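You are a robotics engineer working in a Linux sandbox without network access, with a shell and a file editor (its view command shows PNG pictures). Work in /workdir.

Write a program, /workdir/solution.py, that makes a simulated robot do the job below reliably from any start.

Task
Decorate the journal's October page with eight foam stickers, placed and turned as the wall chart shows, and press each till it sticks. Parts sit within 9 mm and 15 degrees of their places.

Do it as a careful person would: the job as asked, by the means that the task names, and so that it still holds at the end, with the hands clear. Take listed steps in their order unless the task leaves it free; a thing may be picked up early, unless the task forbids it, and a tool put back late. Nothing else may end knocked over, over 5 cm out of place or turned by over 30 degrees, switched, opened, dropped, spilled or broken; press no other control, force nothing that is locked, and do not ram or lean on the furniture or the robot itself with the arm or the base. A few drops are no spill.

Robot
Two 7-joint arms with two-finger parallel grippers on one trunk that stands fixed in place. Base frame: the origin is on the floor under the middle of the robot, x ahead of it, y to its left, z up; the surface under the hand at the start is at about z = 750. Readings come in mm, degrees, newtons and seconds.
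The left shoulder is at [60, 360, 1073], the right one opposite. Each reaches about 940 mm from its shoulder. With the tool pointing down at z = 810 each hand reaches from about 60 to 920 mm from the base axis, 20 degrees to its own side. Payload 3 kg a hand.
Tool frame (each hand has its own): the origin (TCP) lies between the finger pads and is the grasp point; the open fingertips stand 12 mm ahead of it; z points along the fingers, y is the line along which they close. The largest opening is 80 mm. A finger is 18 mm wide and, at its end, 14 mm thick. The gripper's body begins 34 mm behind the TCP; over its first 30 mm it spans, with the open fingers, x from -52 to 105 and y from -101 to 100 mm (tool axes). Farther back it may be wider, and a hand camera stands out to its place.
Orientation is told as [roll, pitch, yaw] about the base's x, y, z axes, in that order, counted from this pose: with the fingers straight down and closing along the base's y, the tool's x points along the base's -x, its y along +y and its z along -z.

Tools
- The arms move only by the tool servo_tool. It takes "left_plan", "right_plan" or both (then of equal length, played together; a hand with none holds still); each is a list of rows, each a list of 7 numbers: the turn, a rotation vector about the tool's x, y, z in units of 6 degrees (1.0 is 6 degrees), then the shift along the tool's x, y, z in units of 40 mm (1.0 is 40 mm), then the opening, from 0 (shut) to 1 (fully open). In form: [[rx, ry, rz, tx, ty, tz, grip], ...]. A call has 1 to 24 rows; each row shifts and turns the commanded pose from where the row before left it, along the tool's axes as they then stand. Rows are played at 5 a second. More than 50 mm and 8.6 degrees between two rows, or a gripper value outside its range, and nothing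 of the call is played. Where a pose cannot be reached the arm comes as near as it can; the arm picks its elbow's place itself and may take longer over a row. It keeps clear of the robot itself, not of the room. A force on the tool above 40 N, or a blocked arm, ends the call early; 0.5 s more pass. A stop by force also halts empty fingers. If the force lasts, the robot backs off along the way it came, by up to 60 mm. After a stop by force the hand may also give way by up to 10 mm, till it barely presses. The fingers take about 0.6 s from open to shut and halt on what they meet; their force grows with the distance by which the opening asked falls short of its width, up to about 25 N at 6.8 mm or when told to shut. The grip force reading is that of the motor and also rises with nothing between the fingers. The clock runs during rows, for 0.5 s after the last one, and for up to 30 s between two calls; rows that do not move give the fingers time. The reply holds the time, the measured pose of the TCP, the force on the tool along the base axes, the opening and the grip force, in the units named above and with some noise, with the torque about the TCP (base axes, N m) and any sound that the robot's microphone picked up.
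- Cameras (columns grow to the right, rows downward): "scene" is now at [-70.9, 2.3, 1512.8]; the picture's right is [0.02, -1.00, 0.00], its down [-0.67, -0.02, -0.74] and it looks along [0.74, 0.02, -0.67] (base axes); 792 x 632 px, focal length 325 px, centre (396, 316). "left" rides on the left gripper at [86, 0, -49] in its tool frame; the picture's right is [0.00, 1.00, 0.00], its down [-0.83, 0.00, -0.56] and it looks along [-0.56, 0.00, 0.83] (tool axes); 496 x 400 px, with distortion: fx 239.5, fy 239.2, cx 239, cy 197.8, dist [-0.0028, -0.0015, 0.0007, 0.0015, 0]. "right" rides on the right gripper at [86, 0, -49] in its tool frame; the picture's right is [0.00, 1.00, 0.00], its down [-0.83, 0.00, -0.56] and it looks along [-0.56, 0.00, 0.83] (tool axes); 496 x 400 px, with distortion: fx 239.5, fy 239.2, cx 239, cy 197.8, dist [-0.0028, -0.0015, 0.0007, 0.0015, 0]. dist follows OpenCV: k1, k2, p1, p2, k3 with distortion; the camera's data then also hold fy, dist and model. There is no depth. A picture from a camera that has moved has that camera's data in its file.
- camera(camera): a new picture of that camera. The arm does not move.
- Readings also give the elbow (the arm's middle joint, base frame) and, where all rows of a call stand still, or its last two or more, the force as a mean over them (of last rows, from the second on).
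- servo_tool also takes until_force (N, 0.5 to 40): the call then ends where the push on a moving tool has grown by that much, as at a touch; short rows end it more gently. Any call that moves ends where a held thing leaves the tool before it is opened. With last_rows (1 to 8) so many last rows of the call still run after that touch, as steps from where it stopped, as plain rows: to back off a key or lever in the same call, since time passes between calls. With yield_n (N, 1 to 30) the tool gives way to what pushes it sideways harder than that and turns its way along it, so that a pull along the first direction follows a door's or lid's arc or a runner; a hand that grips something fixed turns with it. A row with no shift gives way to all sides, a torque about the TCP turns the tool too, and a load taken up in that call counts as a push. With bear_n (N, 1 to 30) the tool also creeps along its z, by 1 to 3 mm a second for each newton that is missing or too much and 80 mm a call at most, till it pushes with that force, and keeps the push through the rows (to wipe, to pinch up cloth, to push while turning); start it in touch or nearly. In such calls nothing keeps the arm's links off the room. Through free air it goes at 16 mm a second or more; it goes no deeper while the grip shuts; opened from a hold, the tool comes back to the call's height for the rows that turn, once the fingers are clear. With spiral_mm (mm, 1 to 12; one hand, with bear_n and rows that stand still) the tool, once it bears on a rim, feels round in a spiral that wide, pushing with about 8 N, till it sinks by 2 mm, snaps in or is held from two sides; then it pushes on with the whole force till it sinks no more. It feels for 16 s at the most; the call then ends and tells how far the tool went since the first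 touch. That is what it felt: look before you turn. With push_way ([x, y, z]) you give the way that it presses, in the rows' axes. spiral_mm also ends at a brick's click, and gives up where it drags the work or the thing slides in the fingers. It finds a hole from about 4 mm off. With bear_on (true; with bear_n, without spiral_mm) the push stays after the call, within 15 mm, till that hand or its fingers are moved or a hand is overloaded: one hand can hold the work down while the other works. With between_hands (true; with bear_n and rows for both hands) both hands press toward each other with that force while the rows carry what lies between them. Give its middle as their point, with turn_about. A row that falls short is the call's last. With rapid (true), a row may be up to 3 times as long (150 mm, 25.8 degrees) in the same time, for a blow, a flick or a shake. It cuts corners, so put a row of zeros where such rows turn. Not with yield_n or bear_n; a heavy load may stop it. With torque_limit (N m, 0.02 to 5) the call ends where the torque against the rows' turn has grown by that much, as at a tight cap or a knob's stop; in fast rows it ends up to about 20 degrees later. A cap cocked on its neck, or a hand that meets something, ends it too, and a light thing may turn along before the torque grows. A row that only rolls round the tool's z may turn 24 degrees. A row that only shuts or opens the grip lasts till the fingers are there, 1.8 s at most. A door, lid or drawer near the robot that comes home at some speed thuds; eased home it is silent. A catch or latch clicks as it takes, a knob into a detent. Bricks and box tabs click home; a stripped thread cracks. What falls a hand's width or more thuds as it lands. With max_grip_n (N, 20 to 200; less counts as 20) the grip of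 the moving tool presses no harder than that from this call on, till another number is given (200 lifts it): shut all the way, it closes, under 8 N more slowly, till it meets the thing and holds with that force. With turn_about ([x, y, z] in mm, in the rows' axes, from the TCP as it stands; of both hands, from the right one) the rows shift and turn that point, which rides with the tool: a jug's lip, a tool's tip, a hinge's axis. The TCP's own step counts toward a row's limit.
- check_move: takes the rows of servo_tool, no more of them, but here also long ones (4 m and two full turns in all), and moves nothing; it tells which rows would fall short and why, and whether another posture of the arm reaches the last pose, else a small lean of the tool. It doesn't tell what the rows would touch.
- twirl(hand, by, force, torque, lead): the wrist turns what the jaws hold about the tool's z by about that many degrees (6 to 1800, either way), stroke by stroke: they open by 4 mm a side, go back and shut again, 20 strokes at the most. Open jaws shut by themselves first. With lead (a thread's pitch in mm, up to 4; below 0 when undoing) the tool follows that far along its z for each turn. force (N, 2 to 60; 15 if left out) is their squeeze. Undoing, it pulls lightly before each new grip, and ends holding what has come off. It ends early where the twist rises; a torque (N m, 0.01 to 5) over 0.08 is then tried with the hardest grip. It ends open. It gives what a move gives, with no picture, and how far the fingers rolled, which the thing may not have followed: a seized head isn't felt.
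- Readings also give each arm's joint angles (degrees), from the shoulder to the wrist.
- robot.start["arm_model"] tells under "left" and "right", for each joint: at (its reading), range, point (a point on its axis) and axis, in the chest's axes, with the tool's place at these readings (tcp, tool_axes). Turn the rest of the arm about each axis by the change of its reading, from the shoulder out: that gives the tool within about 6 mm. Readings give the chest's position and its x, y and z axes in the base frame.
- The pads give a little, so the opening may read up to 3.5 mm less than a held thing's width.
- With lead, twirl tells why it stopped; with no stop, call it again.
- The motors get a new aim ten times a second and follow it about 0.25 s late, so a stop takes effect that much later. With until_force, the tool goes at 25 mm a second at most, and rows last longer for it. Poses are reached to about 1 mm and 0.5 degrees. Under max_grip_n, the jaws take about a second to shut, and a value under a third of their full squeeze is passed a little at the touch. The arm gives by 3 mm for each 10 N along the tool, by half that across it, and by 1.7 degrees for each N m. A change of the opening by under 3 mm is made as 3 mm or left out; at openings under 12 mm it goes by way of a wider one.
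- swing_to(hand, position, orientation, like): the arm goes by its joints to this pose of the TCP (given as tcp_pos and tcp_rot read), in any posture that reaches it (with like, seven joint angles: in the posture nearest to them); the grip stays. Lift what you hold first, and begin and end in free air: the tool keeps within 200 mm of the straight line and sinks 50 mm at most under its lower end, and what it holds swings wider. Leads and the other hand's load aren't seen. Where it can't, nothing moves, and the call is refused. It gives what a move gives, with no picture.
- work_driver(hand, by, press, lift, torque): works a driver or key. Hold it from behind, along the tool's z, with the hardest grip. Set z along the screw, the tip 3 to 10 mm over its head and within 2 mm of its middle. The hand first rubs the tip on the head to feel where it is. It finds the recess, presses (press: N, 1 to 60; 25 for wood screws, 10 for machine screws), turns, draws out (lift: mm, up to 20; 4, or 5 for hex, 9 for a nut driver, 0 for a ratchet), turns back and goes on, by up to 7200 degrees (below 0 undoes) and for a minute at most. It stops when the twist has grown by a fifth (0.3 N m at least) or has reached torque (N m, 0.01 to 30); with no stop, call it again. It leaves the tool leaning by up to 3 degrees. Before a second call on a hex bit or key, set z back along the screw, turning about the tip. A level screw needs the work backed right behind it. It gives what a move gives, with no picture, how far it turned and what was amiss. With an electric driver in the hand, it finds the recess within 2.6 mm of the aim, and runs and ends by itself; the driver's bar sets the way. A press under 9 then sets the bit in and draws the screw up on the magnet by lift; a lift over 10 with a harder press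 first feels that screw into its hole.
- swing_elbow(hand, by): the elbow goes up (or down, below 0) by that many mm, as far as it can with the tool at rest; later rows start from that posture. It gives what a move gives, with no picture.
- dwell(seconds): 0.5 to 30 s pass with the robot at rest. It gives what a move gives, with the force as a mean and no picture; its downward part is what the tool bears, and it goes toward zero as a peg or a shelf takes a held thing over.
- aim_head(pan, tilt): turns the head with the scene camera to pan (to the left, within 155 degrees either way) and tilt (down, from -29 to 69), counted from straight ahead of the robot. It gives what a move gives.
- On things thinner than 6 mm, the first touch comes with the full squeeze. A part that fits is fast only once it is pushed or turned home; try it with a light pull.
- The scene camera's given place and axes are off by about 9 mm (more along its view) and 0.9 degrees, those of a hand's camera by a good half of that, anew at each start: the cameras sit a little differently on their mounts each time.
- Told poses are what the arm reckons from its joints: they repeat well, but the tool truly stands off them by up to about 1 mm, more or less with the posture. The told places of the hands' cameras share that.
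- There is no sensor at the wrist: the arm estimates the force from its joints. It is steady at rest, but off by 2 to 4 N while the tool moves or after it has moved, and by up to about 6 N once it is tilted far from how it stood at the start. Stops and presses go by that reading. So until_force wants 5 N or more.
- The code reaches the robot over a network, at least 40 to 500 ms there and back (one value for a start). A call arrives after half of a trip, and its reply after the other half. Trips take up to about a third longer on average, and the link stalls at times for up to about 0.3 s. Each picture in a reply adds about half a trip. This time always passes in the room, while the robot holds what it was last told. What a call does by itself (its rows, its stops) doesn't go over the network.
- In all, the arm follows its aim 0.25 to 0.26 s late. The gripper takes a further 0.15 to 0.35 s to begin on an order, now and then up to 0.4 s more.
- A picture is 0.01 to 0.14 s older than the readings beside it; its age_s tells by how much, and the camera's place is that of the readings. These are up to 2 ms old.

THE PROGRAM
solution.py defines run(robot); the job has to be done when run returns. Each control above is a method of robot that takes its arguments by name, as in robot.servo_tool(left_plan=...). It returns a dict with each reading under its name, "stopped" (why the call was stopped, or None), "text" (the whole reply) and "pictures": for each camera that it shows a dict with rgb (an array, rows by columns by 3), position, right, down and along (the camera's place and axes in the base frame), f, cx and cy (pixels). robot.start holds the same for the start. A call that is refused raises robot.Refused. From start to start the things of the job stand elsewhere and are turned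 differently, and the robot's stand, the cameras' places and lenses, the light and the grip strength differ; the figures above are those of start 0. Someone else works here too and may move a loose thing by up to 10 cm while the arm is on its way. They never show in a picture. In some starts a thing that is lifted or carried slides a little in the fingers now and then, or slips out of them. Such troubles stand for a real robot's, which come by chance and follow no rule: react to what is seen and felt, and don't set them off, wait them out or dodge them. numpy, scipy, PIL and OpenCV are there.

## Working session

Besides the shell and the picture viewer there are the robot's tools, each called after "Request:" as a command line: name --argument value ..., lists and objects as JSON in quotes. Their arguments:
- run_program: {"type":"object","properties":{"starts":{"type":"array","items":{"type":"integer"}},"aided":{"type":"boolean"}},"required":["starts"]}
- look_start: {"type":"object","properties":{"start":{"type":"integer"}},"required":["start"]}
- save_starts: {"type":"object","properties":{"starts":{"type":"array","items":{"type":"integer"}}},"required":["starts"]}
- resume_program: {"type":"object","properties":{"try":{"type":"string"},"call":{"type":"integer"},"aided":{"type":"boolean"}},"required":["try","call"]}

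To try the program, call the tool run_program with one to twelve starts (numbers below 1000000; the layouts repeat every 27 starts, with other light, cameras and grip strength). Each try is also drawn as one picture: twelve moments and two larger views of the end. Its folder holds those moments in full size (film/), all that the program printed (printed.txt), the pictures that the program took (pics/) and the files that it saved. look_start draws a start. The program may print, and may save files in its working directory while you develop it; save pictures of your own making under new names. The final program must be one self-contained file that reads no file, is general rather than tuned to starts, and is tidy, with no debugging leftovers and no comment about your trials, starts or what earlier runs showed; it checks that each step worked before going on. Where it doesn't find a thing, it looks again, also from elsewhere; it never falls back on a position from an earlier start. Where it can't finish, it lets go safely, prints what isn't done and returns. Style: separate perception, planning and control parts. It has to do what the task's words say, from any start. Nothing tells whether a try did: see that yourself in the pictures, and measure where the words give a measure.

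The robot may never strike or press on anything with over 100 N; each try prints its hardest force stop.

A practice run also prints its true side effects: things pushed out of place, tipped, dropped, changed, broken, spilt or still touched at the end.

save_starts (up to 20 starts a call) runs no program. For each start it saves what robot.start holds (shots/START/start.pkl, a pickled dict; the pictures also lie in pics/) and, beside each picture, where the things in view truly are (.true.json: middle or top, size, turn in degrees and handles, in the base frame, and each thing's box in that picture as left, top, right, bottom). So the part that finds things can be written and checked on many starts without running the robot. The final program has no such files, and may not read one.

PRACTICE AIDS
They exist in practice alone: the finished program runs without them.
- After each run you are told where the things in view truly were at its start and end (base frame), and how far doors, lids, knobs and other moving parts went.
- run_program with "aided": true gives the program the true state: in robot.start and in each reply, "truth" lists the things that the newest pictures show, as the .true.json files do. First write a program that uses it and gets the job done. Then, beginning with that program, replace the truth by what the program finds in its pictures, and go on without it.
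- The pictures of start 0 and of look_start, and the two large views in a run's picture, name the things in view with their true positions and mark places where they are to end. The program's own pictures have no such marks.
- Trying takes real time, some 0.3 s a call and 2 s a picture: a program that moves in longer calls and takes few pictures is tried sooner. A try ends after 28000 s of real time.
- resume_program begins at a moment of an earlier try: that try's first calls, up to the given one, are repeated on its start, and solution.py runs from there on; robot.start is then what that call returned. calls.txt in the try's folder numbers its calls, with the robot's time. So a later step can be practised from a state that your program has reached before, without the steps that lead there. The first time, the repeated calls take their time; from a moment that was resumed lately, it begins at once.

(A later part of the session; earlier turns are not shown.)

```bash
cd /workdir && cat parts/p3* parts/p4* parts/p5*
```

```text
# ---------------------------------------------------------------------------------------------
# Perception: finding known flat pictures
# ---------------------------------------------------------------------------------------------

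FINE = 2    # pixels per mm of the patterns cut from the chart


class Sighting(NamedTuple):
    place: Place
    score: float    # correlation with the pattern; 1 is a perfect match


def standardised(values):
    values = values - values.mean(0)
    return values.ravel() / max(np.linalg.norm(values), 1e-9)


class Pattern:
    """A flat picture of known size, cut from the chart, that can be looked for in views."""

    def __init__(self, layer, sheet, mask, middle, least_score):
        """layer: name of the views' layer that sheet is from; middle: in pixels of sheet."""
        self.layer, self.least_score = layer, least_score
        self.sure_score = least_score + 0.1     # for a match where nothing was expected
        self.sheet, self.mask, self.middle = np.atleast_3d(sheet), mask.astype(np.float32), middle
        self.points = (np.argwhere(mask) - middle) / FINE
        self.values = self.sheet[mask]
        self.radius = int(np.linalg.norm(self.points, axis=1).max()) + 2

    def stencil(self, turn):
        """The pattern so turned, at one pixel per mm: its mask and its standardised values."""
        span = np.arange(-self.radius, self.radius + 1)
        source = (self.middle + FINE * turned(grid(span, span), -turn))[..., ::-1]
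        source = source.astype(np.float32)
        mask = cv2.remap(self.mask, source, None, cv2.INTER_LINEAR) > 0.5
        soft = cv2.GaussianBlur(self.sheet, (0, 0), FINE)
        values = np.atleast_3d(cv2.remap(soft, source, None, cv2.INTER_LINEAR))
        values[mask] = standardised(values[mask]).reshape(-1, values.shape[2])
        return mask.astype(np.float32), values * mask[..., None]

    def search(self, view, around, reach, turn_range=180.0, squash=1.0, leniency=0.0):
        """The best sighting within reach of a place and in its plane, or None."""
        span = np.arange(-int(reach) - self.radius, int(reach) + self.radius + 1)
        points = around.on_face(grid(span, span))
        seen = view.sample(view.free, points) > 0.99
        if seen.sum() < 0.5 * len(self.points) / FINE ** 2:
            return None
        plan = np.atleast_3d(view.sample(getattr(view, self.layer), points))
        plan = (plan - np.median(plan[seen], 0)) * seen[..., None]
        plan = np.atleast_3d(cv2.GaussianBlur(plan, (0, 0), 0.8))
        channels, power = cv2.split(plan), np.sum(plan ** 2, 2)
        floor = 0.1 * self.values.var(0).sum()
        step = min(12.0, 200.0 / self.radius)
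        peaks = []
        for turn in around.turn + step * np.arange(-(turn_range // step), turn_range // step + 1):
            mask, values = self.stencil(turn)
            area = mask.sum()
            sums = sum(cv2.matchTemplate(channel, mask, cv2.TM_CCORR) ** 2 for channel in channels)
            spread = cv2.matchTemplate(power, mask, cv2.TM_CCORR) - sums / area
            score = (cv2.matchTemplate(plan, values, cv2.TM_CCORR)
                     / np.sqrt(np.maximum(spread, floor * area)))
            best = np.unravel_index(np.argmax(score), score.shape)
            middle = around.on_face(np.subtract(best, int(reach)))
            peaks.append((score[best], Place(*middle, turn, around.lean_x, around.lean_y)))
        peaks.sort(key=lambda peak: -peak[0])
        fits = [self.refine([view], place, squash=squash) for _, place in peaks[:3]]
        best = max(fits, key=lambda fit: fit.score)
        in_range = best.place.offset_from(around)[1] <= turn_range + step
        return best if in_range and best.score >= self.least_score - leniency else None

    def spread_out(self, place, view, squash):
        """The pattern's points at a place, narrowed along the viewing hand's closing axis."""
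        points = turned(self.points[::2], place.turn)
        closing = view.axes[:2, 1]
        return place.on_face(points + np.outer(points @ closing, closing) * (squash - 1.0))[None]

    def refine(self, views, place, free=("x", "y", "turn"), squash=1.0):
        """Fit some fields of the place so that the pattern agrees best with all the views."""
        shown = [view.sample(view.free, self.spread_out(place, view, squash))[0] > 0.99
                 for view in views]
        if min(part.mean() for part in shown) < 0.6:
            return Sighting(place, 0.0)
        wanted = np.concatenate([standardised(self.values[::2][part]) for part in shown])

        def observed(guess):
            return np.concatenate([standardised(view.sample(
                getattr(view, self.layer), self.spread_out(Place(*guess), view, squash))[0][part])
                for view, part in zip(views, shown)])

        steps = np.diag([0.4, 0.4, 0.4, 30.0 / self.radius, 2.0, 2.0])[np.isin(Place._fields, free)]
        guess = np.array(place, float)
        for _ in range(20):
            slopes = np.stack([observed(guess + s) - observed(guess - s) for s in steps], 1) / 2
            change = np.linalg.lstsq(slopes, wanted - observed(guess), rcond=None)[0]
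            guess += np.clip(change, -3, 3) @ steps
            if np.abs(change).max() < 0.03:
                break
        guess[3] = wrapped(guess[3])
        return Sighting(Place(*guess), float(observed(guess) @ wanted) / len(views))


# ---------------------------------------------------------------------------------------------
# Perception: the wall chart
# ---------------------------------------------------------------------------------------------

FRAME_MARGIN = 1.0    # from the page's edge to the middle of the line drawn around it


@dataclass(eq=False)
class Side:
    """A sticker as it shows from one side."""
    pattern: Pattern
    outline: np.ndarray     # closely spaced points of its convex outline, in its own axes


@dataclass(eq=False)
class Sticker:
    name: str
    goal: Place             # relative to the page
    face: Side
    back: Side
    up: Side                # the side that it was last seen from

    @property
    def pattern(self):
        return self.up.pattern

    @property
    def outline(self):
        return self.up.outline

    def lowest_at(self, place):
        """Height of the lowest point of its underside."""
        return place.on_face(turned(self.outline, place.turn))[:, 2].min() - THICKNESS


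def sharpened_corners(corners, ink):
    """Corners of a four-sided frame, from lines fitted along the middle of its strokes."""
    lines, offsets = [], np.arange(-5, 5.01, 0.25)
    for start, end in zip(corners, np.roll(corners, -1, 0)):
        normal = turned(unit(end - start), 90)
        along = start + np.linspace(0.08, 0.92, 40)[:, None] * (end - start)
        across = (along[:, None] + offsets[:, None] * normal).astype(np.float32)
        depth = cv2.remap(ink, across, None, cv2.INTER_LINEAR)
        weight = np.maximum(depth - 0.5 * depth.max(1, keepdims=True), 1e-9)
        stroke = along + np.outer(weight @ offsets / weight.sum(1), normal)
        dx, dy, x, y = cv2.fitLine(np.float32(stroke), cv2.DIST_HUBER, 0.3, 0.01, 0.01).ravel()
        lines.append(np.cross([x, y, 1], [x + dx, y + dy, 1]))
    crossings = np.cross(np.roll(lines, 1, 0), lines)
    return crossings[:, :2] / crossings[:, 2:]


def find_chart_frame(view):
    """Pixels of the corners of the page-shaped frame on the wall ahead, or None.

    Their order: bottom right, top right, top left, bottom left.
    """
    for level in (0.2, 0.14, 0.1, 0.07, 0.05):
        blank = (view.ink < level).astype(np.uint8)
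        for contour in cv2.findContours(blank, cv2.RETR_LIST, cv2.CHAIN_APPROX_SIMPLE)[0]:
            hull = cv2.convexHull(contour)
            if not max(2500, 0.85 * cv2.contourArea(hull)) < cv2.contourArea(contour) < 1e5:
                continue
            corners = cv2.approxPolyDP(hull, 0.03 * cv2.arcLength(hull, True), True)[:, 0]
            if len(corners) != 4:
                continue
            corners = sharpened_corners(corners.astype(float), view.ink)
            rays = view.rays(corners)
            on_wall = rays[:, [2, 1]] / rays[:, :1]
            order = np.argsort(bearing(on_wall - on_wall.mean(0)))
            sides = np.linalg.norm(on_wall[order] - np.roll(on_wall[order], -1, 0), axis=1)
            if abs(sides[::2].sum() / sides[1::2].sum() - PAGE_SIZE[0] / PAGE_SIZE[1]) < 0.12:
                return corners[order]
    return None


def triangulate(views, pixels):
    """The points that several views show at these pixels."""
    directions = unit(np.array([view.rays(seen) for view, seen in zip(views, pixels)]))
    across = np.eye(3) - directions[..., None] * directions[..., None, :]
    eyes = np.array([view.eye for view in views])[:, None, :, None]
    return np.linalg.solve(across.sum(0), (across @ eyes).sum(0))[..., 0]


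def flattened(layer, corners):
    """What lies within the chart's frame, indexed by the page's own x and y."""
    rows, columns = (PAGE_SIZE * FINE).astype(int)
    low, high = -FRAME_MARGIN * FINE - 0.5, (PAGE_SIZE + FRAME_MARGIN) * FINE - 0.5
    target = np.float32([[low, low], [low, high[0]], [high[1], high[0]], [high[1], low]])
    warp = cv2.getPerspectiveTransform(np.float32(corners), target)
    return cv2.warpPerspective(layer, warp, (columns, rows), flags=cv2.INTER_CUBIC)


def printed_area(colour, ink):
    """Where the flattened chart differs from its bare, unevenly lit paper."""
    colour = cv2.GaussianBlur(colour, (0, 0), 0.5 * FINE)
    inside = np.zeros(ink.shape, bool)
    inside[3 * FINE:-3 * FINE, 3 * FINE:-3 * FINE] = True
    tint = np.linalg.norm(colour[..., :2] - np.median(colour[..., :2], (0, 1)), axis=2)
    bold = ((tint > 0.15) | (ink > 0.2)).astype(np.uint8)
    bare = np.float32(inside & (cv2.dilate(bold, disc(6 * FINE)) == 0))
    weight = cv2.GaussianBlur(bare, (0, 0), 5 * FINE)[..., None] + 1e-12
    paper = cv2.GaussianBlur(colour * bare[..., None], (0, 0), 5 * FINE) / weight
    contrast = np.linalg.norm(colour - paper, axis=2)
    nearby = cv2.dilate(contrast, disc(3 * FINE))
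    return inside & (contrast > np.maximum(0.075, 0.4 * np.minimum(nearby, 0.6)))


def convex_outline(points, margin):
    """Points about half a mm apart on the convex hull of some points, grown by a margin."""
    ring = margin * heading(np.arange(0.0, 360.0, 15.0))
    hull = cv2.convexHull(np.float32(points))[:, 0]
    hull = cv2.convexHull(np.float32(hull[:, None] + ring).reshape(-1, 2))[:, 0]
    loop = np.r_[hull, hull[:1]]
    run = np.r_[0, np.cumsum(np.linalg.norm(np.diff(loop, axis=0), axis=1))]
    stations = np.arange(0, run[-1], 0.5)
    return np.stack([np.interp(stations, run, loop[:, axis]) for axis in (0, 1)], 1)


def printed_face(colour, shape):
    """The face of a sticker whose print has this shape in the flattened chart."""
    middle = np.argwhere(shape).mean(0)
    mask = cv2.dilate(np.uint8(shape), disc(2 * FINE)) > 0
    return Side(Pattern("tint", colour[..., :2].copy(), mask, middle, least_score=0.75),
                convex_outline((np.argwhere(shape) - middle) / FINE, BORDER))


def blank_back(shape):
    """The back of the same sticker: only its mirrored shape shows, paler than its surroundings."""
    mirrored = shape[:, ::-1]
    middle = np.argwhere(mirrored).mean(0)
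    foam = cv2.dilate(np.uint8(mirrored), disc(2 * BORDER * FINE))
    foam = np.float32(cv2.GaussianBlur(np.float32(foam), (0, 0), 0.7 * FINE) > 0.5)
    sheet = edge_sides(foam, 0.8 * FINE, 2.0 * FINE, 0.1)
    mask = cv2.dilate(foam, disc(4 * FINE)) > 0
    return Side(Pattern("relief", sheet, mask, middle, least_score=0.58),
                convex_outline((np.argwhere(mirrored) - middle) / FINE, BORDER))


def read_chart(view, corners):
    """The stickers, in reading order, and the page's lettering; None if they don't show well."""
    colour, ink = flattened(view.colour, corners), flattened(view.ink, corners)
    page_middle = (np.array(ink.shape) - 1) / 2
    printed = printed_area(colour, ink)
    joined = cv2.morphologyEx(printed.astype(np.uint8), cv2.MORPH_CLOSE, disc(2.5 * FINE))
    shapes, count = ndimage.label(joined, np.ones((3, 3)))
    lettering, found = np.zeros(ink.shape, np.uint8), []
    for shape in (shapes == label for label in range(1, count + 1)):
        if ndimage.distance_transform_edt(shape).max() > 5 * FINE:
            found.append(ndimage.binary_fill_holes(shape))
        elif shape.sum() > 15 * FINE ** 2:
            lettering |= shape
    if len(found) != STICKER_COUNT or not lettering.any():
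        return None
    stickers = []
    for shape in found:
        near = cv2.dilate(shape.astype(np.uint8), disc(8 * FINE)) > 0
        shape |= printed & near & (lettering == 0)
        face = printed_face(colour, shape)
        goal = Place(*(face.pattern.middle - page_middle) / FINE, THICKNESS, 0.0)
        down, across = PAGE_SIZE / 2 - goal.xy
        stickers.append(Sticker(
            f"the sticker for {across:.0f} mm from the page's left and {down:.0f} mm from its top",
            goal, face, blank_back(shape), up=face))
    stickers.sort(key=lambda sticker: -sticker.goal.x - 0.3 * sticker.goal.y)
    beside_stickers = cv2.dilate(np.uint8(np.any(found, 0)), disc(8 * FINE)) > 0
    mask = (cv2.dilate(lettering, disc(7 * FINE)) > 0) & ~beside_stickers
    return stickers, Pattern("ink", ink, mask, page_middle, least_score=0.6)


# ---------------------------------------------------------------------------------------------
# Perception: the desk
# ---------------------------------------------------------------------------------------------

def stereo_points(views):
    """Points of the scene that the first view and its close neighbours agree upon."""
    def detail(view):
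        surroundings = cv2.GaussianBlur(view.colour, (0, 0), 4.0)
        return view.colour - surroundings * np.float32([0.5, 0.5, 0.8])

    main, others = views[0], views[1:]
    size = main.rgb.shape[1::-1]
    reference, layers = detail(main), [np.dstack([detail(view), view.free]) for view in others]
    anchors = np.float32(size) * np.float32([[0.2, 0.2], [0.8, 0.2], [0.8, 0.7], [0.2, 0.7]])
    levels = main.eye[2] - 1 / np.linspace(1 / (main.eye[2] - TABLE_Z + 30), 1 / 150.0, 80)
    costs = []
    for z in levels:
        on_level, misfits = at_height(main.on_level(anchors, z), z), []
        for view, layer in zip(others, layers):
            warp = cv2.getPerspectiveTransform(np.float32(view.pixels(on_level)), anchors)
            warped = cv2.warpPerspective(layer, warp, size)
            misfit = np.minimum(np.abs(warped[..., :3] - reference).sum(2), 0.4)
            misfit[warped[..., 3] < 0.99] = 0.4
            misfits.append(cv2.GaussianBlur(misfit, (0, 0), 2))
        costs.append(np.sort(misfits, 0)[:3].mean(0))
    costs = np.array(costs)
    best = costs.argmin(0)
    elsewhere = np.abs(np.arange(len(levels))[:, None, None] - best) > 3
    sure = costs.min(0) < 0.75 * np.where(elsewhere, costs, np.inf).min(0)
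    sure &= (main.free > 0) & (ndimage.median_filter(best, 5) == best)
    rows, columns = np.nonzero(cv2.morphologyEx(np.uint8(sure), cv2.MORPH_OPEN, disc(3)))
    heights = levels[best[rows, columns]]
    return at_height(main.on_level(np.c_[columns, rows], heights[:, None]), heights)


class Obstacles:
    """What stands on the desk, as a field of distances to it."""

    CELL = 4.0
    CORNER = np.array([280.0, -640.0, TABLE_Z])
    SHAPE = (200, 330, 66)

    def __init__(self, points):
        points = points[points[:, 2] > TABLE_Z + 23]
        if len(points):
            points = points[cKDTree(points).query_ball_point(points, 10, return_length=True) >= 25]
        tall = points[:, 2] > TABLE_Z + 75
        levels = TABLE_Z + self.CELL * np.arange(self.SHAPE[2])
        low = cv2.morphologyEx(self.heights_of(points[~tall]), cv2.MORPH_CLOSE, disc(9))
        solid = levels <= low[..., None]
        # A bunch of thin tall things counts as one block, as some of them may not have shown.
        # They fan out from their holder, so the block narrows downward.
        tops = self.heights_of(points[tall])
        bunches, count = ndimage.label(cv2.dilate(np.uint8(tops > TABLE_Z), disc(9)))
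        for bunch in ((bunches == label) & (tops > TABLE_Z) for label in range(1, count + 1)):
            hull = cv2.convexHull(np.int32(np.argwhere(bunch)[:, ::-1]))
            block = cv2.fillConvexPoly(np.zeros(bunch.shape, np.uint8), hull, 1)
            depth = ndimage.distance_transform_edt(block) * self.CELL
            under_top = tops[bunch].max() - levels
            narrowing = np.minimum(2.0 + 0.13 * under_top, 0.25 * depth.max())
            solid |= (under_top >= 0) & (depth[..., None] > narrowing)
        self.highest = levels[solid.any((0, 1))].max()
        self.field = np.float32(ndimage.distance_transform_edt(~solid) - 0.5) * self.CELL

    def heights_of(self, points):
        cells = np.round((points - self.CORNER) / self.CELL).astype(int)[:, :2]
        inside = np.all((cells >= 0) & (cells < self.SHAPE[:2]), 1)
        heights = np.full(self.SHAPE[:2], TABLE_Z, np.float32)
        np.maximum.at(heights, tuple(cells[inside].T), points[inside, 2])
        return heights

    def gap(self, points):
        cells = np.moveaxis((points - self.CORNER) / self.CELL, -1, 0)
        return ndimage.map_coordinates(self.field, cells, order=1, mode="nearest")


def green_patches(view):
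    """Middles of rack-sized green areas on the desk, the largest first."""
    cell = 4.0
    ahead = view.on_level([view.lens[:2, 2]], RACK_FLOOR_Z)[0]
    plane = ahead + grid(np.arange(-300, 300, cell), np.arange(-400, 400, cell))
    points = at_height(plane, RACK_FLOOR_Z)
    seen = view.sample(view.free, points) > 0.99
    redness = view.sample(view.colour, points)[..., 0]
    green = np.uint8(seen & (redness < np.median(redness[seen]) - 0.3))
    labels, count = ndimage.label(cv2.morphologyEx(green, cv2.MORPH_CLOSE, disc(11)))
    patches = sorted((plane[labels == label] for label in range(1, count + 1)), key=len)[::-1]
    return [(patch.min(0) + patch.max(0)) / 2 for patch in patches if len(patch) * cell ** 2 > 5000]


class Rack:
    """The rails, traced from the stickers that lie balanced and evenly spaced on them."""

    def __init__(self, places):
        middles = np.array([place.xy for place in places.values()])
        steps = (middles[:, None] - middles).reshape(-1, 2)
        steps = steps[np.abs(np.linalg.norm(steps, axis=1) - 60.0) < 15.0]
        turn = bearing(heading(4 * bearing(steps)).sum(0)) / 4
        self.place = Place(*middles.mean(0), RAIL_Z, turn)
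        self.homes = {sticker: place.relative_to(self.place) for sticker, place in places.items()}
        outlines = [home.outward(sticker.outline) for sticker, home in self.homes.items()]
        middles = np.array([(outline.min(0) + outline.max(0)) / 2 for outline in outlines])
        self.rails, slots = (np.unique([row[np.abs(row - one) < 20].mean() for one in row])
                             for row in middles.T)
        self.ends = slots[0] - 30.0, slots[-1] + 30.0
        self.other_slots = [slot for slot in grid(self.rails, slots).reshape(-1, 2)
                            if np.linalg.norm(middles - slot, axis=1).min() > 20]

    def follow(self, places):
        """Move the rack so that these stickers, which haven't been touched, lie at their homes."""
        homes = np.array([self.homes[sticker] for sticker in places])
        seen = np.array(list(places.values()))
        rod = np.array([[[10.0, 0.0]], [[-10.0, 0.0]]])
        before, after = ((rows[:, :2] + turned(rod, rows[:, 3])).reshape(-1, 2) @ [1, 1j]
                         for rows in (homes, seen))
        turn = np.angle(np.vdot(before - before.mean(), after - after.mean()), deg=True)
        self.place = Place(*(seen[:, :2] - turned(homes[:, :2], turn)).mean(0), RAIL_Z, turn)

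    def covers(self, point):
        across, along = self.place.inward(point)
        return (self.rails[0] - 25 < across < self.rails[-1] + 25
                and self.ends[0] < along < self.ends[1])

    def beside_rails(self, point, room):
        """The nearest point that is so far from the sides of the rails."""
        across, along = self.place.inward(point)
        rail = self.rails[np.abs(self.rails - across).argmin()]
        aside = np.copysign(max(abs(across - rail), RAIL_WIDTH / 2 + room), across - rail)
        return self.place.outward([rail + aside, along])

    def slopes(self):
        """The planes in which a sticker would lean against a rail."""
        return [Place(*self.place.outward([rail + side * 18.0, np.mean(self.ends)]), RAIL_Z - 5.0,
                      0.0, *turned([0.0, side * 40.0], self.place.turn))
                for rail, side in product(self.rails, (-1, 1))]

    def tops(self):
        """Points on the rails, and on the spare things that may lie in the other slots."""
        bars = grid(np.add.outer(self.rails, np.linspace(-0.5, 0.5, 5) * RAIL_WIDTH).ravel(),
                    np.arange(*self.ends, 3.0)).reshape(-1, 2)
        ring = 15.0 * heading(np.arange(0.0, 360.0, 10.0))
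        return np.concatenate([at_height(self.place.outward(bars), RAIL_Z)] + [
            at_height(self.place.outward(slot + ring), RAIL_Z + THICKNESS)
            for slot in self.other_slots])
```

```bash
cd /workdir && cat parts/p6*
```

```text
# ---------------------------------------------------------------------------------------------
# Planning: what the arms can reach and where they fit
# ---------------------------------------------------------------------------------------------

SHOULDER = {"left": np.array([60.0, 360.0, 1073.0]), "right": np.array([60.0, -360.0, 1073.0])}
PARKED = {"left": np.array([585.0, 570.0, 1030.0, 0.0, 0.0]),
          "right": np.array([585.0, -570.0, 1030.0, 0.0, 0.0])}
PARKED_JOINTS = [-22.0, 5.0, 0.0, 120.0, 0.0, 55.0, -22.0]
MIDDLE_TWIST = {"left": -45.0, "right": 45.0}   # of the last joint's range, from the arm's plane
MOST_TWIST = 152.0
UPPER_ARM, FOREARM, FOREARM_KINK = 326.6, 392.8, 12.1
WRIST_HEIGHT, WRIST_OFFSET = 207.0, 88.0
MOST_STRETCH = 712.0                            # from shoulder to wrist
TILTS = (0.0, 8.0, -8.0, 14.0, -14.0, 20.0, -20.0, 25.0, -25.0, 32.0, 40.0)
CARRY_Z = RAIL_Z + 34.0


def box_surface(low, high):
    spans = [np.linspace(a, b, int(np.ceil((b - a) / 16.0)) + 1) for a, b in zip(low, high)]
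    points = np.array(list(product(*spans)))
    return points[np.any((points == low) | (points == high), 1)]


# The hand's surface in tool axes: body, side box, camera and its stalk, flange, button housing.
HAND_POINTS = np.concatenate([
    box_surface((-23, -102, -108), (23, 102, -34)),
    box_surface((-52, -16, -80), (-28, 16, -45)),
    box_surface((74, -22, -84), (106, 22, -52)),
    box_surface((28, -5, -92), (76, 5, -78)),
    *(at_height(45.0 * heading(np.arange(0.0, 360.0, 20.0)), z) for z in (-105, -125, -145, -165)),
    box_surface((-36, -90, -160), (36, -45, -110)),
])
# The fingers with what they may hold; without their tips, which may pass closer over things.
FINGER_POINTS = box_surface((-22, -54, -34), (22, 54, -4))


def subdivided(waypoints, most_mm, most_degrees):
    """Poses along straight legs between waypoints, the first left out."""
    poses = []
    for start, end in zip(waypoints, waypoints[1:]):
        count = max(np.linalg.norm((end - start)[:3]) / most_mm,
                    np.linalg.norm((end - start)[3:]) / most_degrees, 1)
        poses.extend(np.linspace(start, end, int(np.ceil(count)) + 1)[1:])
    return np.array(poses)


def twist_of(hand, poses):
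    return poses[..., 3] - bearing(poses[..., :2] - SHOULDER[hand][:2]) - MIDDLE_TWIST[hand]


def within_twist(hand, poses):
    """The same poses, with whole turns added to their yaw as the last joint needs them."""
    twist = twist_of(hand, poses)
    return poses + (wrapped(twist) - twist)[..., None] * [0, 0, 0, 1, 0]


def posture(hand, poses):
    """With the elbow up: the wrist's place, the forearm's direction, and the wrist's bend."""
    pointing = tool_axes(poses)[..., 2]
    above = poses[:, :3] - WRIST_HEIGHT * pointing
    forearm = level = unit((above - SHOULDER[hand]) * [1, 1, 0])
    for _ in range(3):
        ahead = forearm + 0.5 * level
        ahead = unit(ahead - np.sum(ahead * pointing, 1, keepdims=True) * pointing)
        wrist = above - WRIST_OFFSET * ahead
        span = wrist - SHOULDER[hand]
        stretch = np.linalg.norm(span, axis=1)
        cosine = (FOREARM ** 2 + stretch ** 2 - UPPER_ARM ** 2) / (2 * FOREARM * stretch)
        dip = (np.arccos(np.clip(cosine, -1, 1)) - np.arcsin(span[:, 2] / stretch)
               + np.radians(FOREARM_KINK))
        level = unit(span * [1, 1, 0])
        forearm = level * np.cos(dip)[:, None] - np.outer(np.sin(dip), [0, 0, 1])
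    return wrist, forearm, np.degrees(np.arcsin(np.sum(forearm * ahead, 1)))


def reach_costs(hand, poses):
    """0 for poses that are comfortably reached, infinite for those that aren't reached."""
    wrist, _, bend = posture(hand, poses)
    stretch = np.linalg.norm(wrist - SHOULDER[hand], axis=1)
    twist = np.abs(twist_of(hand, poses))
    excesses = [stretch - MOST_STRETCH + 22, 15 - bend, twist - MOST_TWIST + 15]
    cost = np.sum((np.maximum(excesses, 0) / 15) ** 2, 0)
    reached = (stretch < MOST_STRETCH) & (stretch > 300) & (bend > -12) & (twist < MOST_TWIST)
    other_hand = PARKED[hand][:2] * [1, -1]
    reached &= np.linalg.norm(poses[:, :2] - other_hand, axis=1) > 300
    return np.where(reached, cost, np.inf)


def clearances(hand, poses, obstacles, points=HAND_POINTS):
    """Least distance of hand, wrist and forearm from what stands on the desk."""
    axes = tool_axes(poses)
    surface = poses[:, None, :3] + points @ axes.transpose(0, 2, 1)
    wrist, forearm, _ = posture(hand, poses)
    balls = [(poses[:, :3] - WRIST_HEIGHT * axes[..., 2], 52), (wrist, 62),
             (wrist - 90 * forearm, 70), (wrist - 180 * forearm, 75)]
    return np.min([obstacles.gap(surface).min(1)]
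                  + [obstacles.gap(middle) - radius for middle, radius in balls], 0)


def pose_costs(hand, poses, obstacles, points=HAND_POINTS):
    cost = reach_costs(hand, poses)
    reached = np.isfinite(cost)
    gap = clearances(hand, poses[reached], obstacles, points)
    cost[reached] += np.where(gap > 2, (np.maximum(18 - gap, 0) / 8) ** 3, np.inf)
    return cost


def room_below(poses, obstacles):
    """How far the TCP is from standing over anything taller than the rack."""
    return obstacles.gap(at_height(poses[:, :2], RAIL_Z + 25.0))


def level_route(hand, start, goal, obstacles, floor, margin, berth):
    """Waypoints up to a height, around what stands in the way, and down; or None.

    The hand keeps a margin from all things, and what it holds a berth from being over tall
    ones, unless the ends of the route are closer than that themselves.
    """
    points = np.r_[HAND_POINTS, FINGER_POINTS]
    first, last = ends = np.array([raised(end, max(floor - end[2], 0.0)) for end in (start, goal)])
    margin = min(margin, *clearances(hand, ends, obstacles, points) - 1.5)
    berth = min(berth, *room_below(ends, obstacles) - 1.5)

    def passable(one, other):
        poses = subdivided([one, other], 15.0, 6.0)
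        return (np.isfinite(reach_costs(hand, poses)[:-1]).all()
                and room_below(poses, obstacles).min() >= berth
                and clearances(hand, poses, obstacles, points).min() >= margin)

    if passable(first, last):
        return [first, last, goal]
    rings = (radius * heading(np.arange(0.0, 360.0, 45.0)) for radius in (60, 130, 210, 300))
    shifts = np.pad(np.r_[[[0.0, 0.0]], *rings], ((0, 0), (0, 3)))
    exits = [pose for pose in first + shifts if passable(first, pose)]
    entries = [pose for pose in last + shifts if passable(pose, last)]
    routes = [[first, one, other, last, goal] for one, other in product(exits, entries)]
    routes.sort(key=lambda route: np.linalg.norm(np.diff(route, axis=0)[:, :3], axis=1).sum())
    return next((route for route in routes if passable(route[1], route[2])), None)


def plan_route(hand, start, goal, obstacles, carrying):
    """Waypoints from one pose to another, as low as the things on the desk allow."""
    berth, over_all = 12.0 if carrying else -np.inf, obstacles.highest + 45.0
    for limits in ((CARRY_Z, 25.0, berth), (CARRY_Z, 14.0, berth), (CARRY_Z + 40, 14.0, berth),
                   (over_all - 50, 14.0, berth), (over_all, 14.0, berth),
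                   (over_all, 14.0, -np.inf)):
        route = level_route(hand, start, goal, obstacles, *limits)
        if route:
            return route
    raise OutOfReach(f"the {hand} arm has no free way")


def aimed_poses(target, distance, yaws, tilts):
    """Poses whose camera has the target at this distance, in the part that no finger hides."""
    poses = np.pad(grid(yaws, tilts).reshape(-1, 2), ((0, 0), (3, 0)))
    slant = np.radians(CAMERA_SLANT - 9.0 - poses[:, 4])
    sight = np.c_[heading(poses[:, 3]) * np.sin(slant)[:, None], -np.cos(slant)]
    poses[:, :3] = target - distance * sight - tool_axes(poses) @ CAMERA_AT
    return poses


def plan_view(hand, target, distance, obstacles, like, steadiness=0.3):
    """Cost and pose of a steep, clear view of a point, turned not far from a given pose."""
    yaws = like[3] + np.arange(-180.0, 180.0, 15.0)
    tilts = np.r_[like[4], np.arange(-15.0, 31.0, 10.0)]
    farther = np.array([1.0, 1.2, 1.45])
    poses = np.concatenate([aimed_poses(target, distance * by, yaws, tilts) for by in farther])
    poses = within_twist(hand, poses)
    cost = pose_costs(hand, poses, obstacles, np.r_[HAND_POINTS, FINGER_POINTS])
    cost += np.repeat(4.0 * (farther - 1), len(poses) // len(farther))
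    cost += ((CAMERA_SLANT - 9.0 - poses[:, 4]) / 30) ** 2
    cost += steadiness * np.abs(poses[:, 3:] - like[3:]) @ [1 / 60, 1 / 20]
    eyes = poses[:, :3] + tool_axes(poses) @ CAMERA_AT
    sight_lines = target + np.linspace(0.25, 0.95, 12)[:, None, None] * (eyes - target)
    cost += 3.0 * np.clip(1.0 - obstacles.gap(sight_lines).min(0) / 15.0, 0.0, 1.0)
    cost[poses[:, 2] < target[2] + 50] = np.inf
    return cost.min(), poses[cost.argmin()]


# ---------------------------------------------------------------------------------------------
# Planning: how the fingers meet a sticker
# ---------------------------------------------------------------------------------------------

PICK_PLAY = 4.5      # between a finger that comes down and the sticker beside it
RELEASE_PLAY = 2.0   # the same when the finger leaves
SQUASH = 6.0         # the most by which the opening asked falls short of a sticker's width
DEPTHS = (0.0, 2.5, 5.0, 7.5)     # of the fingertips under a sticker that they take
LIFTS = (0.0, THICKNESS + 1.0)    # of fingertips that let go: on the page, or over neighbours
PAD_SWELL = 1.5      # by which a pad stands out behind its tip, where deep grips hold
TOPPLING_TILT = 85.0
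TOPPLING_Z = TABLE_Z + 55.0       # as low as the gripper's body then allows

# A contact: the TCP's place and the hand's yaw in the sticker's axes, the hand's tilt, how deep
# the fingers go under the sticker, the span that they must clear, and the sticker's width
# between the pads.
CONTACT = np.dtype([(name, float) for name in
                    ("x", "y", "yaw", "tilt", "depth", "span", "width", "cost")])


def tip_span(tilt, height):
    """From where to where a finger reaches ahead of the TCP, up to a height over its tip."""
    angle = np.radians(np.maximum(np.abs(tilt), 1e-3))
    edge = FINGER_HALF_WIDTH * np.cos(angle) - TIP_REACH * np.sin(angle)
    near = edge - np.minimum(height / np.tan(angle), 2 * FINGER_HALF_WIDTH * np.cos(angle))
    far = edge + height * np.tan(angle)
    return np.where(tilt >= 0, [near, far], [-far, -near])


def tilt_cost(tilt):
    return (tilt / (22.0 if tilt > 0 else 16.0)) ** 2


def flanks(outline, yaw):
    """Functions for how far a sticker reaches to the left and to the right of a hand's heading."""
    ahead, left = turned(outline, -yaw).T
    order = np.roll(np.arange(len(ahead)), -ahead.argmin())
    split = ahead[order].argmax()
    sides = sorted((order[:split + 1], order[:split - 1:-1]), key=lambda side: -left[side].mean())
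    return [lambda at, side=side, sign=sign: np.interp(at, ahead[side], sign * left[side])
            for side, sign in zip(sides, (1, -1))]


def holding_costs(sides, swivelled, stations):
    """For pads at rows of stations along the flanks: how readily the sticker gets out of them."""
    bearing_at, slopes, lengths, width = [], [], [], 0.0
    for flank in sides:
        reach = flank(stations)
        dent = np.maximum(reach - reach.max(1, keepdims=True) + 2.0, 0)
        share = dent / dent.sum(1, keepdims=True)
        bearing_at.append(np.sum(share * stations, 1))
        slopes.append(np.sum(share * (flank(stations + 1) - flank(stations - 1)) / 2, 1))
        lengths.append(dent.mean(1) / 2.0 * np.ptp(stations[0]))
        width += reach.max(1)
    skew = (bearing_at[0] - bearing_at[1]) / np.maximum(width, 1.0)
    slide = np.maximum(np.abs(slopes[0] + skew), np.abs(slopes[1] - skew))
    narrowest = np.min([one(stations).max(1) + other(stations).max(1)
                        for one, other in swivelled], 0)
    cost = ((slide / 0.2) ** 2 + 1.85 * np.maximum(width - narrowest, 0)
            + 1.0 - np.max(lengths, 0) / 24 - np.min(lengths, 0) / 36)
    cost = (cost + ndimage.maximum_filter1d(cost, 5)) / 2    # the hand may be a little off
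    return cost + 1.5 * np.maximum(cost - 2.0, 0) + (np.mean(bearing_at, 0) / 10) ** 2


@lru_cache(maxsize=None)
def grip_contacts(side):
    """Edge grips all round a sticker: across its middle, and deep ones also toward its ends."""
    contacts, middles = [], np.arange(-18.0, 18.1, 1.5)
    across_middle, *toward_ends = (np.abs(middles - middle) <= reach for middle, reach in
                                   ((0, 6), (-10, 1), (10, 1), (-14, 1), (14, 1)))
    for yaw in np.arange(0.0, 360.0, 6.0):
        left, right = flanks(side.outline, yaw)
        swivelled = [flanks(side.outline, yaw + by) for by in (-10, -5, 5, 10)]
        ahead = turned(side.outline, -yaw)[:, 0]
        off_the_end = (middles < ahead.min() + 6.0) | (middles > ahead.max() - 6.0)
        for tilt, depth in product(TILTS, DEPTHS):
            # Where nothing supports an edge, only a pad that reaches under it can hold it.
            pad = np.linspace(*tip_span(tilt, depth - 1.0 if depth else 2.5), 13)
            tcps = middles - pad.mean()
            costs = holding_costs((left, right), swivelled, tcps[:, None] + pad)
            for part in [across_middle, *(toward_ends if depth else [])]:
                allowed = np.where(part & ~off_the_end, costs, np.inf)
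                cost, tcp = allowed.min(), tcps[allowed.argmin()]
                if cost > (20.0 if part is across_middle else 6.0):
                    continue
                reaches = left(tcp + pad).max(), right(tcp + pad).max()
                aside = (reaches[0] - reaches[1]) / 2
                swept = tcp + np.linspace(*tip_span(tilt, depth + 4.5) + [-1.5, 1.5], 13)
                span = 2 * max(left(swept).max() - aside, right(swept).max() + aside)
                contacts.append((*turned([tcp, aside], yaw), yaw, tilt, depth,
                                 span + 2 * PAD_SWELL * (depth > 0), sum(reaches),
                                 cost + tilt_cost(tilt) + 0.04 * depth * (depth - 11.5)))
    return np.rec.array(contacts, CONTACT)


def press_contacts():
    """Ways to set the shut fingertips on a sticker's middle, or close to it."""
    ways = product(np.arange(0.0, 360.0, 6.0), TILTS, (0.0, -3.0, 3.0, -6.0, 6.0))
    return np.rec.array([(*turned([aside - tip_span(tilt, 0.5).mean(), 0.0], yaw), yaw, tilt,
                          0, 0, 0, tilt_cost(tilt) + (aside / 4.0) ** 2)
                         for yaw, tilt, aside in ways], CONTACT)


def contact_poses(hand, contacts, place):
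    """Poses of these contacts, with the fingertips level with the sticker's underside."""
    xy = place.outward(np.stack([contacts.x, contacts.y], -1))
    z = place.z - THICKNESS + tip_depth(contacts.tilt)
    poses = np.stack([xy[..., 0], xy[..., 1], z, place.turn + contacts.yaw, contacts.tilt], -1)
    return within_twist(hand, poses)


def finger_costs(contacts, poses, clutter, play):
    """Cost of bringing the fingertips close to low things, given as points on their tops."""
    tips = poses[:, 2:3] - tip_depth(poses[:, 4:])
    near = np.linalg.norm(clutter[:, :2] - poses[:, :2].mean(0), axis=1) < 70
    clutter = clutter[near & (clutter[:, 2] > tips.min() + 1.0)]
    ahead, left = np.moveaxis(turned(clutter[:, :2] - poses[:, None, :2], -poses[:, 3:4]), -1, 0)
    over_tips = clutter[:, 2] - tips
    back, front = tip_span(poses[:, 4:], np.maximum(over_tips, 0.0) + 0.5)
    inner = (contacts.width[:, None] - SQUASH) / 2
    outer = contacts.span[:, None] / 2 + play + FINGER_THICKNESS
    gaps = np.max([back - ahead, ahead - front, inner - np.abs(left), np.abs(left) - outer], 0)
    gap = np.where(over_tips > 1.0, gaps, np.inf).min(1, initial=10.0)
    return np.where(gap > 0.5, (np.maximum(5.0 - gap, 0) / 2) ** 2, 40.0 - 5.0 * gap)


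class Surroundings(NamedTuple):
    obstacles: Obstacles
    clutter: np.ndarray     # points on the tops of the low things that the fingers must keep off


def on_rail(place):
    return abs(place.z - RAIL_Z - THICKNESS) < 0.01


def picking_costs(hand, grips, place, around):
    """Only on a rail can the fingers reach under a sticker, which gives the surer hold.

    A leaning sticker is taken where both its edges are equally high.
    """
    poses = contact_poses(hand, grips, place)
    poses[:, 2] -= grips.depth
    cost = pose_costs(hand, poses, around.obstacles)
    fits = np.isfinite(cost)
    if fits.any():
        cost[fits] += finger_costs(grips[fits], poses[fits], around.clutter, PICK_PLAY)
    cost += (heading(poses[:, 3]) @ [place.lean_x, place.lean_y] / 10.0) ** 2
    if on_rail(place):
        return cost + (grips.depth == 0) * (3.0 + (grips.tilt / 12.0) ** 2)
    return np.where(grips.depth == 0, cost, np.inf)


def release_costs(grips, poses, around):
    """For each of the lifts: the cost of letting go there, with the fall that follows."""
    return np.array([finger_costs(grips, raised(poses, lift), around.clutter, RELEASE_PLAY)
                     + lift * (lift + 2 * grips.depth) / 30.0 for lift in LIFTS])


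def laying_costs(hand, grips, place, around):
    poses = contact_poses(hand, grips, place)
    cost = pose_costs(hand, poses, around.obstacles)
    fits = np.isfinite(cost)
    if fits.any():
        cost[fits] += release_costs(grips[fits], poses[fits], around).min(0)
    return cost


def toppling_costs(grips):
    """A sticker gets past upright only in a hand that took it with its camera lowered."""
    return np.where(grips.tilt <= -20.0, 0.5 * (grips.tilt + 25.0), np.inf)


def plan_toppling(hand, spots, obstacles):
    """A pose over one of the spots with the fingers nearly level, across the arm's plane."""
    poses = np.array([[*spot, TOPPLING_Z, bearing(spot - SHOULDER[hand][:2]) + way, TOPPLING_TILT]
                      for spot, way in product(spots, (-90.0, 90.0))])
    cost = pose_costs(hand, within_twist(hand, poses), obstacles) + 0.01 * np.arange(len(poses))
    if not np.isfinite(cost.min()):
        raise Failure("there is no room to turn it over")
    return within_twist(hand, poses[cost.argmin()])


class Choice(NamedTuple):
    cost: float
    hand: str
    contact: np.record


def cheapest(costs, contacts):
    """The best of the contacts, given their costs for each hand."""
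    return min((Choice(cost.min(), hand, contacts[cost.argmin()]) for hand, cost in costs.items()),
               key=lambda choice: choice.cost)


RELAY_COST = 1.2


def plan_transfer(grips, at_source, at_end, rests, around, most_cost):
    """The grip for a sticker's next move, from each hand's costs at its source and at its end.

    Where no grip suits both, the sticker is first laid on one of the resting places; that place
    is returned too, else None.
    """
    def leg(known, other_costs, rest, keep):
        choices = []
        for hand in HANDS:
            best = np.argsort(known[hand])[:keep]
            cost = known[hand][best] + other_costs(hand, grips[best], rest, around)
            choices.append(cheapest({hand: cost}, grips[best]))
        return min(choices, key=lambda choice: choice.cost)

    firsts = {hand: grips.cost + at_source[hand] for hand in HANDS}
    seconds = {hand: np.where(grips.depth, np.inf, grips.cost + at_end[hand]) for hand in HANDS}
    direct = cheapest({hand: firsts[hand] + at_end[hand] for hand in HANDS}, grips)
    total, best = direct.cost, (direct, None)
    least = RELAY_COST + sum(min(map(np.min, costs.values())) for costs in (firsts, seconds))
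    for rest in rests:
        if total <= least + 0.3:
            break
        first = leg(firsts, laying_costs, rest, 40)
        cost = RELAY_COST + first.cost + leg(seconds, picking_costs, rest, 30).cost
        if cost < total:
            total, best = cost, (first, rest)
    if total >= most_cost:
        raise Impasse("no grip on it is within reach and clear of other things")
    return best
```

```bash
cd /workdir && cat parts/p7*
```

```text
# ---------------------------------------------------------------------------------------------
# Control
# ---------------------------------------------------------------------------------------------

ROWS_PER_CALL = 24
ROW_MM, ROW_DEGREES = 40.0, 6.0         # the units of a row
UPRIGHT = np.diag([-1.0, 1.0, -1.0])    # tool axes at zero roll, pitch and yaw
DOWN = np.array([0.0, 0.0, -1.0])
LEAST_GRIP_STEP = 3.2
GENTLEST_GRIP = 20.0
FOAM_SQUEEZE = (1.8, 12.0)              # least and most that a well gripped sticker answers with
MOST_STIFFNESS = 3.2                    # N per mm, of the arm on foam


class Arm:
    """One arm with its gripper and camera."""

    def __init__(self, robot, hand):
        self.robot, self.hand = robot, hand
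        self.mount = np.zeros(4)
        self.biases = [np.zeros(3)]     # of the TCP's readings, against the camera's told places
        self.touches = []               # how far above their reckoned heights surfaces were met
        self.trail = []                 # the poses at which the last moves ended
        self.pose = np.zeros(5)
        self.note(robot.start)
        self.asked_opening = min(self.opening, FULL_OPENING)

    def note(self, reply):
        def reading(name):
            return reply[f"{self.hand}_{name}"]

        turn = Rotation.from_euler("xyz", reading("tcp_rot"), degrees=True)
        self.axes = turn.as_matrix() @ UPRIGHT
        yaw = self.pose[3] + wrapped(bearing(self.axes[:2, 1]) - 90.0 - self.pose[3])
        tilt = np.degrees(np.arctan2(self.axes[2, 0], -self.axes[2, 2]))
        self.tcp_reading = np.array(reading("tcp_pos"))
        self.pose = np.r_[self.tcp_reading - np.median(self.biases[-5:], 0), yaw, tilt]
        self.joints = np.array(reading("joint angles"))
        self.opening, self.squeeze = reading("grip_width"), reading("grasp_force")
        self.force = np.array(reply.get(f"{self.hand}_mean force", reading("wrist_force")))

    def play(self, steps, **options):
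        """Play rows of [turn, shift] with the opening asked; returns why they stopped, or None."""
        for first in range(0, len(steps), ROWS_PER_CALL):
            rows = [[*map(float, step), self.asked_opening / FULL_OPENING]
                    for step in steps[first:first + ROWS_PER_CALL]]
            try:
                reply = self.robot.servo_tool(**{f"{self.hand}_plan": rows}, **options)
            except self.robot.Refused as refusal:
                raise Failure(f"the {self.hand} arm refused a move: {refusal}") from refusal
            self.note(reply)
            self.trail.append(self.pose)
            if reply["stopped"]:
                return reply["stopped"]
        return None

    def steps_through(self, poses):
        points = np.r_[[self.pose[:3]], poses[:, :3]]
        axes = np.r_[[self.axes], tool_axes(poses)]
        back = axes[:-1].transpose(0, 2, 1)
        turns = Rotation.from_matrix(back @ axes[1:]).as_rotvec(degrees=True)
        shifts = (back @ np.diff(points, axis=0)[..., None])[..., 0]
        return np.c_[turns / ROW_DEGREES, shifts / ROW_MM]

    def follow(self, waypoints, pace=40.0):
        """Go through poses in free air, at so many mm a row, and come to rest at the last."""
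        ahead = subdivided([self.pose, *waypoints], pace, 7.0)
        goal, carrying, false_alarms = ahead[-1:], self.holding, 0
        while len(ahead):
            leg = ahead[:ROWS_PER_CALL - 2]
            stop = self.play(np.r_[self.steps_through(leg), np.zeros((2, 6))])
            if not stop:
                ahead = ahead[len(leg):]
                continue
            # Foam that gives in the grip may lose touch with a pad for a moment.
            false_alarms += 1
            if "left the tool" not in stop or self.holding != carrying or false_alarms > 5:
                raise Failure(f"the {self.hand} arm was stopped: {stop}")
            nearest = np.linalg.norm((leg - self.pose) * [1, 1, 1, 5, 5], axis=1).argmin()
            ahead = np.r_[subdivided([self.pose, leg[nearest]], pace, 7.0), ahead[nearest + 1:]]
        if 1.2 < np.linalg.norm(self.pose - goal) < 8.0:
            self.play(np.r_[self.steps_through(goal), np.zeros((2, 6))])
        if np.linalg.norm(self.pose - goal) > 3.0:
            raise OutOfReach(f"the {self.hand} arm falls short of a pose")

    @property
    def wound_up(self):
        """Whether the upper arm has rolled over, which leaves its joints little room."""
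        return abs(self.joints[2]) > 100.0

    def swing_home(self):
        """From near the parked pose, go to it in the posture that leaves the joints most room."""
        try:
            self.note(self.robot.swing_to(
                hand=self.hand, position=PARKED[self.hand][:3].tolist(),
                orientation=[0.0, 0.0, 0.0], like=PARKED_JOINTS))
        except self.robot.Refused as refusal:
            raise OutOfReach(f"the {self.hand} arm refused to swing: {refusal}") from refusal

    def shift(self, by, pace, rest=2, **options):
        """Shift the arm's aim, also against a load; returns why it stopped, or None."""
        count = max(1, int(np.ceil(np.linalg.norm(by) / pace)))
        step = np.r_[np.zeros(3), self.axes.T @ by / count / ROW_MM]
        return self.play(np.r_[[step] * count, np.zeros((rest, 6))], **options)

    def set_opening(self, opening):
        """Move the fingers, and wait till they and the foam between them have settled."""
        opening = float(np.clip(opening, 0.0, FULL_OPENING))
        if opening == self.asked_opening:
            return
        self.asked_opening = opening
        for _ in range(5):
            stop = self.play(np.zeros((7, 6)), max_grip_n=GENTLEST_GRIP)
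            if not stop and (self.opening < 10.0 or self.squeeze < FOAM_SQUEEZE[1]):
                break

    @property
    def holding(self):
        return self.squeeze > 0.9 and self.opening > 10.0

    def grip(self, width, squash):
        """Close on foam of about this width; returns whether it feels like that."""
        self.set_opening(width - squash)
        if self.squeeze < FOAM_SQUEEZE[0]:
            self.set_opening(self.asked_opening - LEAST_GRIP_STEP)
        elif self.squeeze > FOAM_SQUEEZE[1]:    # the fingers overshot and stay there
            self.set_opening(self.asked_opening + LEAST_GRIP_STEP)
        return self.holding and self.squeeze < FOAM_SQUEEZE[1]

    def feel_down(self, pose, above, beyond=0.0):
        """Lower the hand from so far above a pose to so far beyond it; returns if it touched."""
        self.follow([raised(pose, above + 8.0), raised(pose, above)], pace=12.0)
        for _ in range(3):
            way = DOWN * (self.pose[2] - pose[2] + beyond)
            if not self.shift(way, 1.0, rest=0, until_force=6.0):
                return False
            if self.pose[2] < pose[2] + self.touch_height + 1.0:
                break
        return True

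    @property
    def touch_height(self):
        """How far above a surface's reckoned height the fingertips meet it."""
        return float(np.median(self.touches)) if self.touches else 1.0

    def set_down(self, pose, above=4.0):
        """Bring the fingertips onto the surface that a pose has them on, or else to the pose."""
        if not self.feel_down(pose, above, 4.5):
            self.follow([raised(pose, self.touch_height + 0.5)], pace=2.0)
        elif abs(self.pose[2] - pose[2]) < 2.5:
            self.touches.append(self.pose[2] - pose[2])

    def press_down(self, top, force, seconds):
        """Press straight down at a pose that just touches; returns the force that was kept up."""
        self.follow([raised(top, 12.0)])
        self.follow([raised(top, 2.5)], pace=4.0)
        unloaded, start = self.force[2], self.pose[2]
        step, depth = 2.5, 0.0
        while step > 0.3 and depth < 16.0:
            if self.shift(DOWN * step, 0.8):
                raise Failure("the press was stopped")
            depth += step
            step = min(force - (self.force[2] - unloaded), 0.7 * force) / MOST_STIFFNESS
        if self.play(np.zeros((round(5 * seconds), 6))):
            raise Failure("the press was stopped")
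        kept = self.force[2] - unloaded
        self.shift(-DOWN * depth, 0.8, rest=0)
        self.follow([np.r_[self.pose[:2], start + 15.0, self.pose[3:]]], pace=8.0)
        return kept

    def look(self):
        picture = self.robot.camera(camera=self.hand)["pictures"][self.hand]
        view = View(picture, self.opening, self.mount)
        self.biases.append(self.tcp_reading - view.tcp)
        self.pose[:3] = view.tcp
        return view
```

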